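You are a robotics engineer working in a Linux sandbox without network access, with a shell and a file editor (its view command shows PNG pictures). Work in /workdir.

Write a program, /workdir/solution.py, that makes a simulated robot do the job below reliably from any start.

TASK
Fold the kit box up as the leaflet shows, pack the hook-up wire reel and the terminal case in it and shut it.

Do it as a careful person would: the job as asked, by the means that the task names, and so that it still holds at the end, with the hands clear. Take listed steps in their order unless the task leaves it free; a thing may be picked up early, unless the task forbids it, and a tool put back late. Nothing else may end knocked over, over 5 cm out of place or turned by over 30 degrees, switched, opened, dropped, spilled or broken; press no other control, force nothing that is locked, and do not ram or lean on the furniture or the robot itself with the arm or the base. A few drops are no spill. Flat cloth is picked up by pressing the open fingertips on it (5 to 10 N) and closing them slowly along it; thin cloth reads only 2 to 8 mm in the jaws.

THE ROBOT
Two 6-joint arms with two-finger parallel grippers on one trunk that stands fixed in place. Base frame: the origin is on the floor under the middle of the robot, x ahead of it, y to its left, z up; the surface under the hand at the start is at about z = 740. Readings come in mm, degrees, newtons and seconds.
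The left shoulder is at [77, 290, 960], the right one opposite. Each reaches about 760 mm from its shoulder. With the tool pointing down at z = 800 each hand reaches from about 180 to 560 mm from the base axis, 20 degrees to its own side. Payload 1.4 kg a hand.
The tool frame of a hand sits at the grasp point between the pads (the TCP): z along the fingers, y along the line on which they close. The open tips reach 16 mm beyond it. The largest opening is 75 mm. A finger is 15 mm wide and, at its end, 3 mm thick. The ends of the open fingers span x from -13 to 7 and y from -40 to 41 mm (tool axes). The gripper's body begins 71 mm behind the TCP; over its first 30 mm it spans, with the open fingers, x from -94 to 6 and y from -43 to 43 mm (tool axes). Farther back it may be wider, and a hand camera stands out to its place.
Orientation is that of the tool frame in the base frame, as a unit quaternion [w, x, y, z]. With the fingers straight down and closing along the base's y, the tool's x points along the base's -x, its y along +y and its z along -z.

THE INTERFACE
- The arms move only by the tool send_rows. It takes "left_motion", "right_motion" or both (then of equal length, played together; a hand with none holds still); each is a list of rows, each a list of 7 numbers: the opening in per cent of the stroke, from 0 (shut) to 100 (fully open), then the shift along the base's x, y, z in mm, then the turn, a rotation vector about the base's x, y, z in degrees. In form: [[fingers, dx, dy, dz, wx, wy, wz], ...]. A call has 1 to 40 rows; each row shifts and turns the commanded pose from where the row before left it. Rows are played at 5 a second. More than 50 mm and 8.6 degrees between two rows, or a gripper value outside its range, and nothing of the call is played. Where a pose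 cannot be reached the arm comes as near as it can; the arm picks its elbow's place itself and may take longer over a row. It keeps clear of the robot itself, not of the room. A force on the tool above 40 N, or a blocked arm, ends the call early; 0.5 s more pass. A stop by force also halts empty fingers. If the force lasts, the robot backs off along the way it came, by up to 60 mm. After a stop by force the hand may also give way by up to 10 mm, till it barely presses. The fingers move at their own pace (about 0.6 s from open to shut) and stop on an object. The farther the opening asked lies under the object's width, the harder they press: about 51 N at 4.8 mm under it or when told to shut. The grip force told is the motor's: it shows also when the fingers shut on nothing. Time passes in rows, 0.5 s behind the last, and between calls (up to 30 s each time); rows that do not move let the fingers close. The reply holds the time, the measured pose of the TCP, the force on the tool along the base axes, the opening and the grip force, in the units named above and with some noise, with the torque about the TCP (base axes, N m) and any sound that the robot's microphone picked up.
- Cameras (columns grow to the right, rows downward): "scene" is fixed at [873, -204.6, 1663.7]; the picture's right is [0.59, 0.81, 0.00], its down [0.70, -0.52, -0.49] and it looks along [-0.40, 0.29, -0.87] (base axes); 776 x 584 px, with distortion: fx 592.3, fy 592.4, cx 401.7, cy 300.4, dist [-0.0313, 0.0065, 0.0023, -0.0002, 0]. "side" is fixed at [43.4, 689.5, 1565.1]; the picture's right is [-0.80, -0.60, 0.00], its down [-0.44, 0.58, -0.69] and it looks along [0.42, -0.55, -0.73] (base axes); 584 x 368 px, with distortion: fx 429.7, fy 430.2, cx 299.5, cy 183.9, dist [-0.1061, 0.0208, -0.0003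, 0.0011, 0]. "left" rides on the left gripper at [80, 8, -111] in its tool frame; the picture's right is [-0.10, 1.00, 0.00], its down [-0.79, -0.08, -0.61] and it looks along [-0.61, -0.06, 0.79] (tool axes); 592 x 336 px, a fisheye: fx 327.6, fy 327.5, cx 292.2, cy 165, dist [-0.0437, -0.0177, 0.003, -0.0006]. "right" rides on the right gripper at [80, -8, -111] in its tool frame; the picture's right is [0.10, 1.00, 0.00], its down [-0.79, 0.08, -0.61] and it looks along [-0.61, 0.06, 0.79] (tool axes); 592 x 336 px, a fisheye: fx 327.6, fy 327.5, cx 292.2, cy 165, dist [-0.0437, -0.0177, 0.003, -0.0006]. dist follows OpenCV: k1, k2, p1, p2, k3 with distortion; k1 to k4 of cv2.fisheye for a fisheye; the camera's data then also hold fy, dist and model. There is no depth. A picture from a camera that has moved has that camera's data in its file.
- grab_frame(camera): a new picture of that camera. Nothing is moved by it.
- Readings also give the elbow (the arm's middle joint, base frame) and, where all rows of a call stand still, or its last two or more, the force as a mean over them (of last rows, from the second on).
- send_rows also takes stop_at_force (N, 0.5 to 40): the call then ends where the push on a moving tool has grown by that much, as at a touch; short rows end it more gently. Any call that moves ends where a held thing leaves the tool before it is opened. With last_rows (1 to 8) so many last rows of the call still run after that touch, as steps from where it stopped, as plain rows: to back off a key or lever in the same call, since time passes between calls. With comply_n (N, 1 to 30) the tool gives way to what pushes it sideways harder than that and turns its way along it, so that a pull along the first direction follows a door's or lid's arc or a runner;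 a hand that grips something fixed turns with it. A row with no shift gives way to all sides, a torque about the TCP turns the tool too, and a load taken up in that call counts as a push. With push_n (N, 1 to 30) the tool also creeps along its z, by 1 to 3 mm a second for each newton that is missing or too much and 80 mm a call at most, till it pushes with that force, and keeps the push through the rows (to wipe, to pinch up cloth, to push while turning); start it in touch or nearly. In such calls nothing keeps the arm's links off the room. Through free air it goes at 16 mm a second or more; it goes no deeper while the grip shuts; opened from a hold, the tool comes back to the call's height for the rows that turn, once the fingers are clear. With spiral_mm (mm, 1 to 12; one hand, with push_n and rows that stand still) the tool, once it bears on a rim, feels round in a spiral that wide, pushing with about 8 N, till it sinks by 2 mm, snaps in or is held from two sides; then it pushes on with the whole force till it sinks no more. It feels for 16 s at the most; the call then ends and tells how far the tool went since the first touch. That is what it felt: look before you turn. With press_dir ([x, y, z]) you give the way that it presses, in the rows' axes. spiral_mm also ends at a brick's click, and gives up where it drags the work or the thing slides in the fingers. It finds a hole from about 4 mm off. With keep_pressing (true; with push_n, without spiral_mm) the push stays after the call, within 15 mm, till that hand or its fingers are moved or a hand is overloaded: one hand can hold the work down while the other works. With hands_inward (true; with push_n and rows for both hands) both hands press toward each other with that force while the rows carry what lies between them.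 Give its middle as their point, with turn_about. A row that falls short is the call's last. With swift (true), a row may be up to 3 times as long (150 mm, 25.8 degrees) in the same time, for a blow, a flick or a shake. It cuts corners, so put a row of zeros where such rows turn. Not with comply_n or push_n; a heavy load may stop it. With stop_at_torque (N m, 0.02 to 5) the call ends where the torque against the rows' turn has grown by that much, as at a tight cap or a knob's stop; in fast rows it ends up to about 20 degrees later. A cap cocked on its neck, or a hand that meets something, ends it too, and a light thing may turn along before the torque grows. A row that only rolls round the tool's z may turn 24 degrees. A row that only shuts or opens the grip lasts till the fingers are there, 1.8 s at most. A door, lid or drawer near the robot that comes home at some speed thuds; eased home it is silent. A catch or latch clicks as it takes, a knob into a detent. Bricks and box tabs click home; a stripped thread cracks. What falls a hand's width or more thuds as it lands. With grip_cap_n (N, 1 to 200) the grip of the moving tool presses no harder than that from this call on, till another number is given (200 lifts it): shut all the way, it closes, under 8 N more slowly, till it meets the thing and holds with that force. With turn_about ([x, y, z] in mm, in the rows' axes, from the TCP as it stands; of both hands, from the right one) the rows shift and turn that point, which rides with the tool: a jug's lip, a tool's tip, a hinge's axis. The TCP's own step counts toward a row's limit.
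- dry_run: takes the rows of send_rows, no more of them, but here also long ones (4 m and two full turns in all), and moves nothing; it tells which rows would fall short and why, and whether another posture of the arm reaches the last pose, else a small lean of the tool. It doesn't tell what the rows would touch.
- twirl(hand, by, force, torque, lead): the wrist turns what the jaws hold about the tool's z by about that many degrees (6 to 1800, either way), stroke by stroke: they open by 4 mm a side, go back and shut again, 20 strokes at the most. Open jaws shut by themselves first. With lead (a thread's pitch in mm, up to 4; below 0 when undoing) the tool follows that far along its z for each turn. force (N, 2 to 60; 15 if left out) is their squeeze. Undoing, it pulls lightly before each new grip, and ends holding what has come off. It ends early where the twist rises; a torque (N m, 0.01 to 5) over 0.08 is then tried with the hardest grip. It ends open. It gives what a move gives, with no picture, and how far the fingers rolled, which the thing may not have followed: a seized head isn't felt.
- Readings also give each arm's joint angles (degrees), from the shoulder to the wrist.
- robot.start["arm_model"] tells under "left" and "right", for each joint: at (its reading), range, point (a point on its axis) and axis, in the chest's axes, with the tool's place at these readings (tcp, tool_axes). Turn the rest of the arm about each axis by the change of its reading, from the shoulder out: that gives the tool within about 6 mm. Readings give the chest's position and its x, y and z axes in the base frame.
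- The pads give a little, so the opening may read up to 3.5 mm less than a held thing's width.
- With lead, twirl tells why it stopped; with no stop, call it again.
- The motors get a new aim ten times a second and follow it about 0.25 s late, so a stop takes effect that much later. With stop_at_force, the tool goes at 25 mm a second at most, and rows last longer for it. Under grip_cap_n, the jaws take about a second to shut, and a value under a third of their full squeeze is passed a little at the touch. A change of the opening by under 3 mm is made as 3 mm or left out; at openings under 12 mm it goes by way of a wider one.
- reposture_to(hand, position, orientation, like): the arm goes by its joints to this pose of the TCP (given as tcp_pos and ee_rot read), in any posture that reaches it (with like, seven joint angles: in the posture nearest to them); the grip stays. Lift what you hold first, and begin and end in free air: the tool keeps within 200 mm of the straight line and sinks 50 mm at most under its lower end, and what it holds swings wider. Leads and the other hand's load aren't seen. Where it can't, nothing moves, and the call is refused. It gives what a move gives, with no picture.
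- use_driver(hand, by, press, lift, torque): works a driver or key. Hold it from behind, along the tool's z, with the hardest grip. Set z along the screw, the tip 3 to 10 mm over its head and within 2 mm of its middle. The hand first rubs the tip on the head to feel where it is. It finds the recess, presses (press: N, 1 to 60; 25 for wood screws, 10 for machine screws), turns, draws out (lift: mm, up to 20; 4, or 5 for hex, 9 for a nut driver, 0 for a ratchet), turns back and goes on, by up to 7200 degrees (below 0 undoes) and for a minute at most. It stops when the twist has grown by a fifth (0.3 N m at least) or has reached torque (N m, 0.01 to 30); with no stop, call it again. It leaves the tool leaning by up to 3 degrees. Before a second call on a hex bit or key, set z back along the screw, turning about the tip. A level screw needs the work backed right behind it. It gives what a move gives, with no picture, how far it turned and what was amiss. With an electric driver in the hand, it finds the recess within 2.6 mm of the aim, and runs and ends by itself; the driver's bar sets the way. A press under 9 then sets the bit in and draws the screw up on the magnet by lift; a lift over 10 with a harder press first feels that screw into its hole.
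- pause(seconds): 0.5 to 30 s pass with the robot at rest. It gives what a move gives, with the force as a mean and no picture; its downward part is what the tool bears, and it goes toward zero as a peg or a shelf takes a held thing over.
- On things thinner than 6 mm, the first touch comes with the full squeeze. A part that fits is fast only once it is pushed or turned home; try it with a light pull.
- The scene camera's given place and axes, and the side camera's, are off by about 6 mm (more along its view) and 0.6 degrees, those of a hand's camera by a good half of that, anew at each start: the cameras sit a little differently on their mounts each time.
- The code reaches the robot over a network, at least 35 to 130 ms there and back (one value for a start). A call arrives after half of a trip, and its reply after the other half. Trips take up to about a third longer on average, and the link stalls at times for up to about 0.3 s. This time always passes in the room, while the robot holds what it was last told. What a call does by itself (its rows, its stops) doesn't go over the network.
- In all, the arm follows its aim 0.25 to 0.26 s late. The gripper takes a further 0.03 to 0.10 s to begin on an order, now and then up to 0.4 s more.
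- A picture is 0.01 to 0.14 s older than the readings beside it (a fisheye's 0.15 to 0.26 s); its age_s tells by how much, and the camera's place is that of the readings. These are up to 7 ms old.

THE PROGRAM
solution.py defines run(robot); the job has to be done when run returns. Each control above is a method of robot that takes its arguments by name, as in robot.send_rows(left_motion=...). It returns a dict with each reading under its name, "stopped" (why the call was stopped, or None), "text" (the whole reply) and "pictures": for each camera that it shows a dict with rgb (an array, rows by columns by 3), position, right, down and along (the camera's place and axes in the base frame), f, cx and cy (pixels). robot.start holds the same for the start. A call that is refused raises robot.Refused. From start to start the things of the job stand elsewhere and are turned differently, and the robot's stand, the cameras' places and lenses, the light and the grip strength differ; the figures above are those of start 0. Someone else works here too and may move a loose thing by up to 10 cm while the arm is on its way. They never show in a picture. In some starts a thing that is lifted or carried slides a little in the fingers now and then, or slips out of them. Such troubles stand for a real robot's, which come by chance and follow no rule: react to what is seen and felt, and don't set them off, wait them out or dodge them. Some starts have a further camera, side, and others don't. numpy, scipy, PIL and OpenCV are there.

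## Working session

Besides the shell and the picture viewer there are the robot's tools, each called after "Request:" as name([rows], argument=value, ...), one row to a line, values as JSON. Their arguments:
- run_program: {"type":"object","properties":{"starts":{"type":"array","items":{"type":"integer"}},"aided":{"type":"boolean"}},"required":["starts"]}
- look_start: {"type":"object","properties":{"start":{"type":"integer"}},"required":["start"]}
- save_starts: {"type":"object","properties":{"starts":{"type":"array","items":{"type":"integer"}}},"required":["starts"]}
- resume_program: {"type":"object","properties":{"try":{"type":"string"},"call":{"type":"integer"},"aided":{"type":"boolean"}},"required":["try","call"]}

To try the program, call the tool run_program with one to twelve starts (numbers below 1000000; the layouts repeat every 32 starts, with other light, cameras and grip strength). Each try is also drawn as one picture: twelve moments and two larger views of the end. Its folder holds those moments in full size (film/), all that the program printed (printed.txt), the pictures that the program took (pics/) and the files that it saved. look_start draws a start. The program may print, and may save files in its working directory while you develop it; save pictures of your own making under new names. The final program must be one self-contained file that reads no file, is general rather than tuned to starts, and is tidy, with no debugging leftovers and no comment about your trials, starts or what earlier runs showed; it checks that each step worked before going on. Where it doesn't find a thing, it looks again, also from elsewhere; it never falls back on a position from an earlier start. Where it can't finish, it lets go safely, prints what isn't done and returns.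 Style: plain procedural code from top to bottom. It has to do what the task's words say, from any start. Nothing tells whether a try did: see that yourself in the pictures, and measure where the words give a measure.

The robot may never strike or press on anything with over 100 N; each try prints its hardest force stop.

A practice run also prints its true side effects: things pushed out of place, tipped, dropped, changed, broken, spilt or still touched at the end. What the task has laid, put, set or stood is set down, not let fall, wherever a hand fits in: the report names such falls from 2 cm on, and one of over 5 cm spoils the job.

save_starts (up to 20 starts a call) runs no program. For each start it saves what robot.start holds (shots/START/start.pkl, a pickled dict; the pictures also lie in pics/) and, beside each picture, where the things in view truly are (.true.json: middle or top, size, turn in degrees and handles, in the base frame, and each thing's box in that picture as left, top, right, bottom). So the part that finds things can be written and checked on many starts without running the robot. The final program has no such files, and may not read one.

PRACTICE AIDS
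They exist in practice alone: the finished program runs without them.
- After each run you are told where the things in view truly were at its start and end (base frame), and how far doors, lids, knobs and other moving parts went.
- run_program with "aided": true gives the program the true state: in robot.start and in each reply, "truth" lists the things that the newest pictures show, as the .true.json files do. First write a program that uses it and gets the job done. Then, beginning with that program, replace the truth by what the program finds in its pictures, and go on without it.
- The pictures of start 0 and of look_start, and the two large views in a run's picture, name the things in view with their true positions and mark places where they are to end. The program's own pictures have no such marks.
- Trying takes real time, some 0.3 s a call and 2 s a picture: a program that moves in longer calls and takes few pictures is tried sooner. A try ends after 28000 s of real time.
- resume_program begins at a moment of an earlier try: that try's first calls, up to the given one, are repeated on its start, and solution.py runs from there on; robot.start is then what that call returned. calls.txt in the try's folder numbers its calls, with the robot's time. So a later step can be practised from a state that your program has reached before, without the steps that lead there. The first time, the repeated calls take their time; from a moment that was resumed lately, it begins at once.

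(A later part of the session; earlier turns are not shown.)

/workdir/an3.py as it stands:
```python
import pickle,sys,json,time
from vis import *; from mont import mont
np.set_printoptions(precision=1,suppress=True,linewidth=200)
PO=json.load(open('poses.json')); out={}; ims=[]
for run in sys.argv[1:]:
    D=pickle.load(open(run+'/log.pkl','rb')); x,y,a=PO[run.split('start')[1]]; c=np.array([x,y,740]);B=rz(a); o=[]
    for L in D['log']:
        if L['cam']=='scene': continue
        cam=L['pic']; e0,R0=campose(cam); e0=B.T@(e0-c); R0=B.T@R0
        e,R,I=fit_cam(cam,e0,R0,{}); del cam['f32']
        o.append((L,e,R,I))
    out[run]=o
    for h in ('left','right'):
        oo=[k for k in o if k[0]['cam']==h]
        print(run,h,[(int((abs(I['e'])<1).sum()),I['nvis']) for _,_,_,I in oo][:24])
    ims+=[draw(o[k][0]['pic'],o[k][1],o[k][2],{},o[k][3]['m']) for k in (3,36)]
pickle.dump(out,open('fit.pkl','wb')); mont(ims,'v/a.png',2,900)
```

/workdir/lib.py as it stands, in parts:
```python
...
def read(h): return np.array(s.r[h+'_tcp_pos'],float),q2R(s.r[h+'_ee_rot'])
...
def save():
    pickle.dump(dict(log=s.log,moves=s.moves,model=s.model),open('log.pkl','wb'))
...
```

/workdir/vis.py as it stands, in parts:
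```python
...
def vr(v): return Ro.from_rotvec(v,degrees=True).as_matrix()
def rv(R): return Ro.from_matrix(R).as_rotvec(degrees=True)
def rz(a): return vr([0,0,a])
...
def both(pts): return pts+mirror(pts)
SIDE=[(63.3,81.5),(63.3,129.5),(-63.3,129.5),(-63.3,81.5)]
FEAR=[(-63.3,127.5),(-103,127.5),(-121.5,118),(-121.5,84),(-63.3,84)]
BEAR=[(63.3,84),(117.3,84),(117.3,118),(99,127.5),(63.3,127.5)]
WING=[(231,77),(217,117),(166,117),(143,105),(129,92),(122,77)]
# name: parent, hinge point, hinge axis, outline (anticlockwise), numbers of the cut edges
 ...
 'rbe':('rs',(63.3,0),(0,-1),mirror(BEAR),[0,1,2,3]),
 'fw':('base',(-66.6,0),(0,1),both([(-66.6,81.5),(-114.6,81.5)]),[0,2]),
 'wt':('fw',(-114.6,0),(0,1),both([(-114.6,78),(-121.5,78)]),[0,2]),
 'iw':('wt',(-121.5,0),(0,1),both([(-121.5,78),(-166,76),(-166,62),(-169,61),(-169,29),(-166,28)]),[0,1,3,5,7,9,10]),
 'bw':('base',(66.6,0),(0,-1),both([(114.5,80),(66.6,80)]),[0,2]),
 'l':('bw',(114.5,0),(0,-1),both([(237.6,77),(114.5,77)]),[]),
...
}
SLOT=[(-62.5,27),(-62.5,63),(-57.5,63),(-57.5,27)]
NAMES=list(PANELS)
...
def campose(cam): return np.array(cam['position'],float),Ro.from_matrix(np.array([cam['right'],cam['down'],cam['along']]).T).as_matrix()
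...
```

```bash
cd /workdir; python3 - <<'E'
t=open('vis.py').read()
t=t.replace("FEAR=[(-63.3,127.5),(-103,127.5),(-121.5,118),(-121.5,84),(-63.3,84)]","FEAR=[(-63.3,127.4),(-103,127.4),(-122.3,117.4),(-122.3,84.2),(-63.3,84.2)]")
t=t.replace("BEAR=[(63.3,84),(117.3,84),(117.3,118),(99,127.5),(63.3,127.5)]","BEAR=[(63.3,84.2),(118.8,84.2),(118.8,117),(99,127.4),(63.3,127.4)]")
t=t.replace("(217,117),(166,117),(143,105),(129,92),(122,77)","(216.3,116.9),(166,116.9),(143,105.2),(127.6,92.7),(120.2,77)")
t=t.replace("(-66.6,81.5),(-114.6,81.5)","(-66.6,82),(-114.6,82)").replace("(114.5,80),(66.6,80)","(114.5,81),(66.6,81)").replace("(-166,76)","(-166,75.4)").replace("63.3,129.5","63.3,129.4")
t=t.replace("SLOT=[(-62.5,27),(-62.5,63),(-57.5,63),(-57.5,27)]","SLOT=[(-62.2,26.2),(-62.2,62.8),(-57.6,62.8),(-57.6,26.2)]")
open('vis.py','w').write(t)
E
python3 an3.py runs/010_start0 runs/010_start19 >/dev/null; cat > an5.py <<'E'
import pickle,sys,json
from vis import *; from kin import Arm,IDX; from lib import q2R,TIP
from scipy.optimize import least_squares
np.set_printoptions(precision=2,suppress=True,linewidth=200)
out=pickle.load(open('fit.pkl','rb')); PO=json.load(open('poses.json'))
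def grav(P,A,p):
    hand=0.5*(P[5]+p); M=[(1.0,.5*(P[1]+P[2]),1),(1.2,.5*(P[2]+P[3]),2),(.4,P[3],2),(.4,P[4],3),(.9,hand,5)]
    return np.array([sum(m*9.81e-3*A[i]@np.cross(c-P[i],[0,0,-1]) for m,c,k in M if k>=i) for i in range(6)])
data=[]
for ri,(run,o) in enumerate(out.items()):
    D=pickle.load(open(run+'/log.pkl','rb')); x,y,a=PO[run.split('start')[1]]
    for hi,h in enumerate(('left','right')):
        arm=Arm(D['model'][h])
        for k,(L,e,R,I) in enumerate([k for k in o if k[0]['cam']==h]):
            r=L['r']; p=np.array(r[h+'_tcp_pos']); Rt=q2R(r[h+'_ee_rot']); q=arm.ik(p,Rt,np.radians(np.array(r[h+'_joint angles'])[IDX]))
            _,_,J,P,A=arm.fk(q,True); e0,R0=campose(L['pic']); m=[m for m in D['moves'] if m['n']<=L['n']][-1]
            qc=arm.ik(*m['cmd'][h][:2],q)
            data.append(dict(ri=ri,hi=hi,k=k,arm=arm,q=q,g=grav(P,A,p),ce=Rt.T@(e0-p),cR=Rt.T@R0,e=e,R=R,A=I['A'],good=(abs(I['e'])<1).sum()/max(1,len(I['e'])),box=(x,y,a),sg=m['des'][h][3],p=p,Rt=Rt,dq=np.degrees(qc-q),tag=L['tag']))
pickle.dump(data,open('cal.pkl','wb'))
def pred(d,x,mode):
    b=x[d['ri']*3:d['ri']*3+3]; a=x[6+12*(d['ri']*2+d['hi']):][:12]; G=x[54:60]*mode[0]; K=x[60:66]*mode[1]; C=x[66:72]*mode[2]
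    p,R,_=d['arm'].fk(d['q']+np.radians(a[:6]+G*d['g']-K*d['sg']+C*np.tanh(d['g']/0.1)))
    e=p+R@(d['ce']+a[6:9]); Rc=R@vr(a[9:12])@d['cR']; B=rz(d['box'][2]+b[2]); c=np.r_[d['box'][:2]+b[:2],740]
    return B.T@(e-c),B.T@Rc
use=[d for d in data if d['k']<23 and d['good']>0.8]; print(len(use))
def err(d,x,mode):
    e,R=pred(d,x,mode); return np.r_[d['e']-e,rv(d['R']@R.T)]
for d in data: d['W']=np.linalg.cholesky(np.linalg.inv(np.linalg.inv(d['A'])*4+np.diag([.5,.5,.5,.15,.15,.15])**2)).T
pri=np.r_[[.3,.3,.2]*2,[3]*6,[3]*3,[.4]*3,[3]*6,[3]*3,[.4]*3,[3]*6,[3]*3,[.4]*3,[3]*6,[3]*3,[.4]*3,[3]*6,[1]*6,[1]*6]
for mode in ((0,0,0),(1,0,0),(1,1,0),(1,1,1)):
    r=least_squares(lambda x: np.r_[np.concatenate([d['W']@err(d,x,mode) for d in use]),x/pri],np.zeros(72),loss='soft_l1',f_scale=2,max_nfev=8); x=r.x
    E=[]
    for d in use:
        v=err(d,x,mode); tip=d['R']@d['cR'].T@(TIP-d['ce']); E.append(np.r_[v[:3]+np.cross(np.radians(v[3:]),tip),v[3:]])
    print(mode,'cost',round(r.cost),'tip err sd',np.std(E,0),'\n G',x[54:60],'K',x[60:66],'C',x[66:72])
    if mode==(1,1,1): print(x[:6]);print(x[6:54].reshape(4,12))
np.save('calx.npy',x)
E
time python3 an5.py
```

```text
92
(0, 0, 0) cost 472 tip err sd [1.36 1.35 1.35 0.2  0.2  0.24] 
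 G [0. 0. 0. 0. 0. 0.] K [0. 0. 0. 0. 0. 0.] C [0. 0. 0. 0. 0. 0.]
(1, 0, 0) cost 440 tip err sd [1.22 1.29 1.32 0.2  0.15 0.23] 
 G [0.   0.03 0.08 0.29 0.2  1.44] K [0. 0. 0. 0. 0. 0.] C [0. 0. 0. 0. 0. 0.]
(1, 1, 0) cost 430 tip err sd [0.91 0.94 1.76 0.2  0.15 0.16] 
 G [-0.    0.01  0.04  0.24  0.14  0.39] K [0.19 0.05 0.06 0.05 0.09 0.03] C [0. 0. 0. 0. 0. 0.]
(1, 1, 1) cost 305 tip err sd [0.77 0.85 1.29 0.19 0.1  0.16] 
 G [ 0.    0.02  0.05  0.08 -0.21  0.65] K [0.19 0.05 0.05 0.04 0.08 0.02] C [ 0.   -0.1   0.02  0.23  0.09 -0.02]
[ 2.83  7.71  1.44 -0.43  0.11  0.03]
[[-1.15  0.63 -0.58  1.23  1.83 -0.42  1.05 -1.47 -2.48 -0.23 -0.32  0.15]
 [ 1.14 -0.98  0.99 -4.59 -1.13 -2.32  0.68 -1.13 -5.23  0.1  -0.48  0.01]
 [-0.12  0.1  -0.18  0.03  0.68 -2.66 -1.89 -3.67  3.88 -0.27  0.19  0.42]
 [ 0.44 -0.19 -0.1  -1.05  1.5   2.61 -0.3  -2.65  2.47 -0.17 -0.02  0.29]]
real	1m27.985s
user	1m27.312s
sys	0m0.306s
```

```bash
cd /workdir; cat > an6.py <<'E'
import pickle,json
from vis import *; from lib import TIP,KP,FR
np.set_printoptions(precision=2,suppress=True,linewidth=200)
data=pickle.load(open('cal.pkl','rb')); use=[d for d in data if d['k']<28 and d['good']>0.8]
def sk(v): return np.array([[0,-v[2],v[1]],[v[2],0,-v[0]],[-v[1],v[0],0]])
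r=np.pi/180
def feats(d):
    ext=(np.radians(d['dq'])*KP)*(d['k']>22); t=d['g']+ext
    return [d['g'],ext,np.where(np.arange(6)==0,np.tanh((ext+0.3*d['sg'])/0.1),np.tanh((t+0.03*d['sg'])/0.05))]
def lin(d,x):
    o=15*(d['ri']*2+d['hi']); a=x[o:o+15]; f=feats(d); dq=a[:6]-sum(x[60+6*i:66+6*i]*f[i] for i in range(3))
    p,R,J=d['arm'].fk(d['q']+dq*r); e=p+R@(d['ce']+a[6:9]); Rc=R@vr(a[9:12])@d['cR']; B=rz(d['box'][2]+a[14]); c=np.r_[d['box'][:2]+a[12:14],740]
    Jq=np.vstack([(J[:3]-sk(e-p)@J[3:])*r,J[3:]]); M=np.zeros((6,len(x))); M[:,o:o+6]=Jq; M[:3,o+6:o+9]=R; M[3:,o+9:o+12]=R
    M[:2,o+12:o+14]=-np.eye(2); M[:3,o+14]=-np.cross([0,0,r],e-c); M[5,o+14]=-1
    for i in range(3): M[:,60+6*i:66+6*i]=-Jq*f[i]
    M=np.vstack([B.T@M[:3],B.T@M[3:]]); return np.r_[d['e']-B.T@(e-c),rv(d['R']@(B.T@Rc).T)],M
pri=np.r_[([3]*9+[.4]*3+[.5,.5,.3])*4,[.2]*12,[.3]*6]; pri[27:30]=pri[57:60]=[2,2,1]; x=np.zeros(78)
for it in range(6):
    H=np.diag(1/pri**2); g=-x/pri**2; E=[]
    for d in use:
        v,M=lin(d,x); W=np.linalg.inv(np.linalg.inv(d['A'])*2+np.diag([.3,.3,.3,.08,.08,.08])**2); W=W/(1+v@W@v/20*(it>0)); H+=M.T@W@M; g+=M.T@W@v
        tip=d['R']@d['cR'].T@(TIP-d['ce']); E.append(np.r_[v[:3]+np.cross(np.radians(v[3:]),tip),v[3:]])
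    x+=np.linalg.solve(H,g)
E=np.array(E); k=np.array([d['k'] for d in use]); print(E[k<23].std(0),E[k>22].std(0)); print(x[:60].reshape(4,15)); print(x[60:].reshape(3,6)); print(np.sqrt(np.diag(np.linalg.inv(H)))[np.r_[0:15,60:78]])
for d in use:
    if d['k']>22 and d['ri']==0 :
        Rt=d['R']@(vr(x[15*d['hi']+9:][:3])@d['cR']).T; p=d['e']-Rt@(d['ce']+x[15*d['hi']+6:][:3]); print(d['tag'],p+Rt@[-3,39,16],p+Rt@[-3,-39,16],rv(Rt@np.diag([-1,1,-1])),d['dq'])
np.save('calx.npy',x)
E
python3 an6.py
```

```text
[0.69 0.92 1.35 0.19 0.13 0.17] [0.65 0.99 0.91 0.14 0.09 0.1 ]
[[-0.28  0.7  -0.8   1.5   1.8  -0.71  1.05 -1.9  -2.46 -0.24 -0.32  0.09 -2.64  2.53  0.34]
 [ 0.55 -0.17 -0.19 -4.28 -1.09 -2.42  0.3  -1.73 -5.27 -0.03 -0.36  0.02  9.38  6.33  0.95]
 [-0.17  0.02 -0.11  0.15  0.65 -3.01 -2.53 -4.01  4.45 -0.25  0.19  0.21 -0.27  0.26 -0.06]
 [ 0.37 -0.13 -0.09 -1.04  1.51  2.74 -0.26 -2.97  2.16 -0.19  0.02  0.16 -0.7  -0.51 -0.03]]
[[ 0.    0.   -0.07 -0.16 -0.13 -0.13]
 [ 0.11  0.05  0.02  0.81 -0.17 -0.02]
 [ 0.17 -0.    0.01 -0.1  -0.02 -0.  ]]
[0.06 0.33 0.36 0.12 0.05 0.39 0.23 0.86 0.54 0.05 0.05 0.38 0.43 0.43 0.1  0.2  0.01 0.02 0.05 0.1  0.18 0.05 0.   0.01 0.14 0.14 0.2  0.01 0.29 0.29 0.02 0.02 0.02]
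touch [-8.49 46.75  8.8 ] [  7.73 -29.45   4.98] [ 3.83 -9.63 11.74] [ 0.07  2.08  0.41 -1.51  0.51 -0.53]
(0, 0, -5) [-7.64 47.02  8.57] [  8.21 -29.26   4.82] [ 3.77 -9.71 11.47] [ 0.15  3.88  1.32 -1.23  0.69 -0.21]
(0, 0, -12) [-7.89 46.97  7.64] [  8.   -29.32   4.39] [ 3.38 -9.52 11.52] [ 0.15  6.39  2.44 -0.78  1.32 -0.13]
(0, 0, -20) [-7.8  47.19  6.28] [  8.3  -29.11   4.38] [ 2.34 -9.01 11.78] [ 0.51  9.37  3.12 -0.02  2.75  0.02]
(0, 0, -5) [-8.   47.3   6.76] [  7.94 -29.02   4.45] [ 2.62 -8.85 11.64] [ 0.57  3.94  0.97 -0.83  2.13  0.11]
touch [-17.34  45.96   7.2 ] [  2.46 -29.41   3.75] [  4.15 -12.35  14.38] [-0.04  1.4   0.64 -1.28  0.23  0.03]
(0, 0, -5) [-17.18  45.63   7.1 ] [  2.66 -29.75   4.03] [  3.91 -12.67  14.43] [-0.19  3.08  1.32 -1.06 -0.06  0.03]
(0, 0, -12) [-17.53  45.63   6.47] [  2.45 -29.72   3.85] [  3.62 -12.94  14.56] [-0.21  5.3   2.48 -0.97 -0.32  0.02]
(0, 0, -20) [-17.55  45.83   5.16] [  2.76 -29.47   3.67] [  2.91 -13.66  14.89] [-0.57  7.77  3.65 -0.82 -1.16  0.05]
(0, 0, -5) [-18.03  45.67   5.67] [  2.28 -29.62   4.07] [  2.97 -13.46  14.88] [-0.53  2.97  1.4  -1.13 -1.18 -0.02]
```

```bash
cd /workdir; python3 - <<'E'
t=open('an6.py').read()
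t=t.replace("pri=np.r_[([3]*9+[.4]*3+[.5,.5,.3])*4,[.2]*12,[.3]*6]; pri[27:30]=pri[57:60]=[2,2,1]; x=np.zeros(78)","import sys; A=[float(v) for v in sys.argv[1:]]\npri=np.r_[([A[0]]*6+[A[1]]*3+[A[2]]*3+[A[3],A[3],A[3]/2])*4,[.2]*12,[.3]*6,[A[4]]*12]; x=np.zeros(90)")
t=t.replace("e=p+R@(d['ce']+a[6:9]);","o2=78+3*(d['ri']*2+d['hi']); p=p+x[o2:o2+3]; e=p+R@(d['ce']+a[6:9]);")
t=t.replace("M[:2,o+12:o+14]=-np.eye(2);","M[:3,o2:o2+3]=np.eye(3); M[:2,o+12:o+14]=-np.eye(2);")
t=t[:t.index("E=np.array(E)")]+"E=np.array(E); k=np.array([d['k'] for d in use]); print(A,E[k<23].std(0),E[k>22].std(0)); print(np.c_[x[:60].reshape(4,15),x[78:].reshape(4,3)]); print(x[60:78].reshape(3,6)); np.save('calx.npy',x)"
open('an7.py','w').write(t)
E
python3 an7.py 3 3 .4 .4 10; python3 an7.py 3 10 4 .4 .01; python3 - <<'E'
import pickle,numpy as np
np.set_printoptions(precision=1,suppress=True,linewidth=200)
d=pickle.load(open('/workdir/cal.pkl','rb'))
for k in d[::29]: print(k['ce'],k['box'])
E
```

```text
[3.0, 3.0, 0.4, 0.4, 10.0] [0.7  0.84 1.35 0.18 0.14 0.17] [0.67 0.93 0.74 0.14 0.09 0.1 ]
[[  0.04  -0.48   0.33   1.68   1.81  -0.72   1.55  -1.55  -3.44  -0.22  -0.45   0.08  -0.01   0.01   0.01   7.21  -3.49  -4.24]
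 [ -0.33  -0.4    0.5   -4.69  -1.07  -2.39   0.63  -1.46  -3.44  -0.05  -0.34   0.     0.02   0.     0.02 -12.53  -0.87   3.48]
 [ -0.2   -0.56   0.18   0.46   0.67  -2.99  -2.45  -3.94   3.99  -0.23   0.19   0.21  -0.     0.    -0.     0.61  -1.09  -2.67]
 [  0.41  -0.72   0.28  -0.83   1.51   2.76  -0.29  -2.97   1.91  -0.18   0.03   0.16  -0.    -0.    -0.     1.53   0.56  -2.19]]
[[ 0.   -0.02 -0.01 -0.19 -0.15 -0.14]
 [ 0.1   0.05  0.02  0.85 -0.16 -0.  ]
 [ 0.17  0.02 -0.01 -0.1  -0.03 -0.01]]
[3.0, 10.0, 4.0, 0.4, 0.01] [1.11 1.05 1.42 0.18 0.15 0.18] [0.69 1.11 1.33 0.15 0.09 0.09]
[[-0.27  0.68 -0.97  1.6   1.79 -0.06  0.87 -0.51 -2.23 -0.25 -0.3   0.74 -2.18  2.    0.32  0.   -0.   -0.  ]
 [ 0.52 -1.24  1.71 -4.96 -1.14 -0.82  0.71 -5.56 -6.41 -0.01 -0.6  -1.61  3.16  1.71  0.96 -0.   -0.    0.  ]
 [-0.16 -0.15 -0.02  0.14  0.66 -0.98 -2.77  0.23  4.67 -0.26  0.21  2.21 -0.3   0.29 -0.04  0.   -0.   -0.  ]
 [ 0.37 -0.22 -0.11 -1.01  1.5   1.21 -0.05  0.38  2.26 -0.18  0.04  1.7  -0.51 -0.34 -0.04  0.    0.   -0.  ]]
[[ 0.   -0.01 -0.06 -0.14 -0.17 -0.12]
 [ 0.19  0.05  0.01  0.71 -0.15 -0.  ]
 [ 0.17  0.01 -0.01 -0.1  -0.02 -0.02]]
[  80.2    7.9 -110.8] (400.0, -46.0, -12.449996507806603)
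[  80.     7.8 -110.7] (400.0, -46.0, -12.449996507806603)
[  79.9   -8.  -110.3] (400.0, -46.0, -12.449996507806603)
[  80.5    7.7 -110.5] (436.0, -34.0, 8.783115356117767)
[  80.1   -8.4 -110.4] (436.0, -34.0, 8.783115356117767)
```

```bash
cd /workdir; ls; cat lib.py; cat kin.py
```

```text
__pycache__
an1.py
an2.py
an3.py
an4.py
an5.py
an6.py
an7.py
cal.pkl
calx.npy
cam.py
fit.pkl
geo.py
kin.py
lib.py
mont.py
pics
poses.json
runs
shots
solution.py
start0
v
vis.py
import numpy as np, pickle, os
from scipy.spatial.transform import Rotation as Ro
from kin import Arm, IDX
np.set_printoptions(precision=1,suppress=True,linewidth=250)
R0=np.diag([-1.,1,-1])
TIP=np.array([-3.,0,16])
KP=np.array([70,70,70,10,11,10.])
FR=np.radians([0.38,0.8,0.75,0.6,0.45,0.33])
def rx(a): return Ro.from_euler('x',a,degrees=True).as_matrix()
def ry(a): return Ro.from_euler('y',a,degrees=True).as_matrix()
def rz(a): return Ro.from_euler('z',a,degrees=True).as_matrix()
def q2R(q): return Ro.from_quat([q[1],q[2],q[3],q[0]]).as_matrix()
def rv(R): return Ro.from_matrix(R).as_rotvec(degrees=True)
def vr(v): return Ro.from_rotvec(v,degrees=True).as_matrix()
class S: pass
s=S()
HS=('left','right')
def init(robot,model=None):
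    s.robot=robot; s.r=robot.start; s.log=[]; s.moves=[]; s.n=0; s.h={}
    s.model=robot.start.get('arm_model') or model
    for h in HS:
        H=s.h[h]=S(); H.arm=Arm(s.model[h]); H.g=float(np.clip(s.r[h+'_gripper_width']/0.75,0,100))
        H.p,H.R=read(h); H.cp,H.cR=read(h); H.q=readq(h); H.sg=np.zeros(6); H.F=np.zeros(3)
def read(h): return np.array(s.r[h+'_tcp_pos'],float),q2R(s.r[h+'_ee_rot'])
def readq(h): return s.h[h].arm.ik(*read(h),np.radians(np.array(s.r[h+'_joint angles'])[IDX]))
def tip(h):
    p,R=read(h); return p+R@TIP
def step(H,p,R,F,g,ff):
    q=H.arm.ik(p,R,H.q); H.sg=np.clip(H.sg+(q-H.q)/np.radians(0.1),-1,1); H.q=q
    p0,_,J=H.arm.fk(q); tau=J[:3].T@F/1000+J[3:].T@np.cross(R@TIP/1000,F)
    if np.any(q<H.arm.rng[:,0]) or np.any(q>H.arm.rng[:,1]) or np.linalg.norm(p0-p)>1: H.bad=np.degrees(q)
    cp,cR,_=H.arm.fk(q+ff*FR*H.sg+tau/KP)
    row=[g,*(cp-H.cp),*rv(cR@H.cR.T)]; H.cp,H.cR=cp,cR; H.p,H.R,H.F,H.g=p,R,F,g
    return [float(x) for x in row]
def move(left=None,right=None,speed=25,wspeed=6,hold=0,tag='',ff=1.0,fspeed=5,**kw):
    """left/right: lists of (tip,R,grip[,force]) of equal length"""
    W={h:w for h,w in (('left',left),('right',right)) if w}; rows={h:[] for h in W}
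    for h in W: s.h[h].bad=None
    for k in range(len(list(W.values())[0])):
        seg={}; n=1
        for h in W:
            H=s.h[h]; t1,R1,g1,F1=(list(W[h][k])+[None])[:4]; t0=H.p+H.R@TIP
            t1=t0 if t1 is None else np.array(t1,float); R1=H.R if R1 is None else R1; g1=H.g if g1 is None else g1
            F1=np.zeros(3) if F1 is None else np.array(F1,float); w=rv(R1@H.R.T)
            seg[h]=(t0,t1,H.R,w,H.F,F1,g1)
            n=max(n,int(np.ceil(max(np.linalg.norm(t1-t0)/speed,np.linalg.norm(w)/wspeed,np.linalg.norm(F1-H.F)/fspeed))))
        for h,(t0,t1,Ra,w,F0,F1,g1) in seg.items():
            for i in range(1,n+1):
                a=i/n; R=vr(w*a)@Ra; rows[h].append(step(s.h[h],t0+(t1-t0)*a-R@TIP,R,F0+(F1-F0)*a,g1,ff))
    for h in W:
        rows[h]+=[[rows[h][-1][0],0,0,0,0,0,0]]*hold
        if s.h[h].bad is not None: say('  !! out of range',h,s.h[h].bad)
    N=len(list(rows.values())[0])
    for a in range(0,N,40):
        s.r=s.robot.send_rows(**{h+'_motion':rows[h][a:a+40] for h in W},**kw); s.n+=1
        if s.r['stopped']:
            for h in W: H=s.h[h]; H.p,H.R=read(h); H.cp,H.cR=read(h); H.q=readq(h)
            break
    record(tag); show(tag,list(W)); return s.r
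def state(): return {k:v for k,v in s.r.items() if k not in('pictures','truth','text','arm_model')}
def record(tag): s.moves.append(dict(n=s.n,tag=tag,cmd={h:(H.cp,H.cR,H.g) for h,H in s.h.items()},des={h:(H.p,H.R,H.F,H.sg) for h,H in s.h.items()},r=state()))
def show(tag,hs=HS):
    o=f'[{s.n}] {tag}'
    for h in hs:
        H=s.h[h]; p,R=read(h); o+=f' {h[0]}: tip{tip(h)} e{p-H.p} r{rv(R@H.R.T)} F{np.array(s.r[h+"_contact_force"])} w{s.r[h+"_gripper_width"]}'
    extra=[l for l in s.r['text'].split('\n') if not l.startswith(('time','left_','right_','chest','left joints','right joints'))]
    say(o,extra or '')
def snap(*cams,tag='',only=None):
    T={}
    for c in cams:
        r=s.robot.grab_frame(camera=c); s.n+=1
        for t in r.get('truth',[]): T[t['name']]=t
        s.log.append(dict(n=s.n,tag=tag,cam=c,pic=r['pictures'][c],truth=r.get('truth'),r=state()))
    save(); say(f'[{s.n}]   snap',tag,angles(T)); return T
def angles(T):
    o=' '.join(f"{''.join(w[0] for w in n[8:].split())}={t['now']}" for n,t in sorted(T.items()) if abs(t.get('now',0))>0.5)
    b=T.get('kit box')
    return f"box {b['centre']} {b['yaw']+90} tilt {b['tilt']} {o}" if b else o
def frame(T):
    b=T['kit box']; return np.array([*b['centre'][:2],740.]),rz(b['yaw']+90)
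def say(*a):
    with open('out.txt','a') as f: print(*a,file=f)
def save():
    pickle.dump(dict(log=s.log,moves=s.moves,model=s.model),open('log.pkl','wb'))
def resume(robot,run,n):
    D=pickle.load(open(f'/workdir/runs/{run}/log.pkl','rb')); init(robot,D['model']); s.n=n
    m=[m for m in D['moves'] if m['n']<=n][-1]; s.moves=[m for m in D['moves'] if m['n']<=n]
    for h,H in s.h.items():
        H.cp,H.cR,H.g=m['cmd'][h]; H.p,H.R,H.F,H.sg=m['des'][h]; H.q=H.arm.ik(H.p,H.R,H.q)
def pause(t):
    s.r=s.robot.pause(seconds=t); s.n+=1; record('pause')
import numpy as np
from scipy.spatial.transform import Rotation as Ro
IDX=[0,1,3,4,5,6]
def rot(a,t):
    K=np.array([[0,-a[2],a[1]],[a[2],0,-a[0]],[-a[1],a[0],0]]); return np.eye(3)+np.sin(t)*K+(1-np.cos(t))*K@K
class Arm:
    def __init__(s,m,chest=(0,0,960.)):
        s.at=np.radians(np.array(m['at'])[IDX]); s.rng=np.radians(np.array(m['range'])[IDX])
        s.pt=np.array(m['point'])[IDX]+chest; a=np.array(m['axis'])[IDX]; s.ax=a/np.linalg.norm(a,axis=1)[:,None]
        s.p=np.array(m['tcp'])+chest; s.R=Ro.from_matrix(np.array(m['tool_axes']).T).as_matrix()
    def fk(s,q,full=False):
        R=np.eye(3);t=np.zeros(3);P=[];A=[]
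        for i in range(6):
            P.append(R@s.pt[i]+t);A.append(R@s.ax[i])
            Q=rot(s.ax[i],q[i]-s.at[i]); t=t+R@(s.pt[i]-Q@s.pt[i]); R=R@Q
        p=R@s.p+t; P=np.array(P);A=np.array(A)
        J=np.vstack([np.cross(A,p-P).T,A.T])
        return (p,R@s.R,J,P,A) if full else (p,R@s.R,J)
    def ik(s,p,R,q,it=30):
        q=np.array(q,float)
        for _ in range(it):
            p0,R0,J=s.fk(q); e=np.r_[p-p0,300*Ro.from_matrix(R@R0.T).as_rotvec()]
            if np.abs(e).max()<1e-3: break
            J=J*np.array([1,1,1,300,300,300])[:,None]
            d=np.linalg.solve(J.T@J+4*np.eye(6),J.T@e); q+=d*min(1,0.4/np.abs(d).max())
        return q
```

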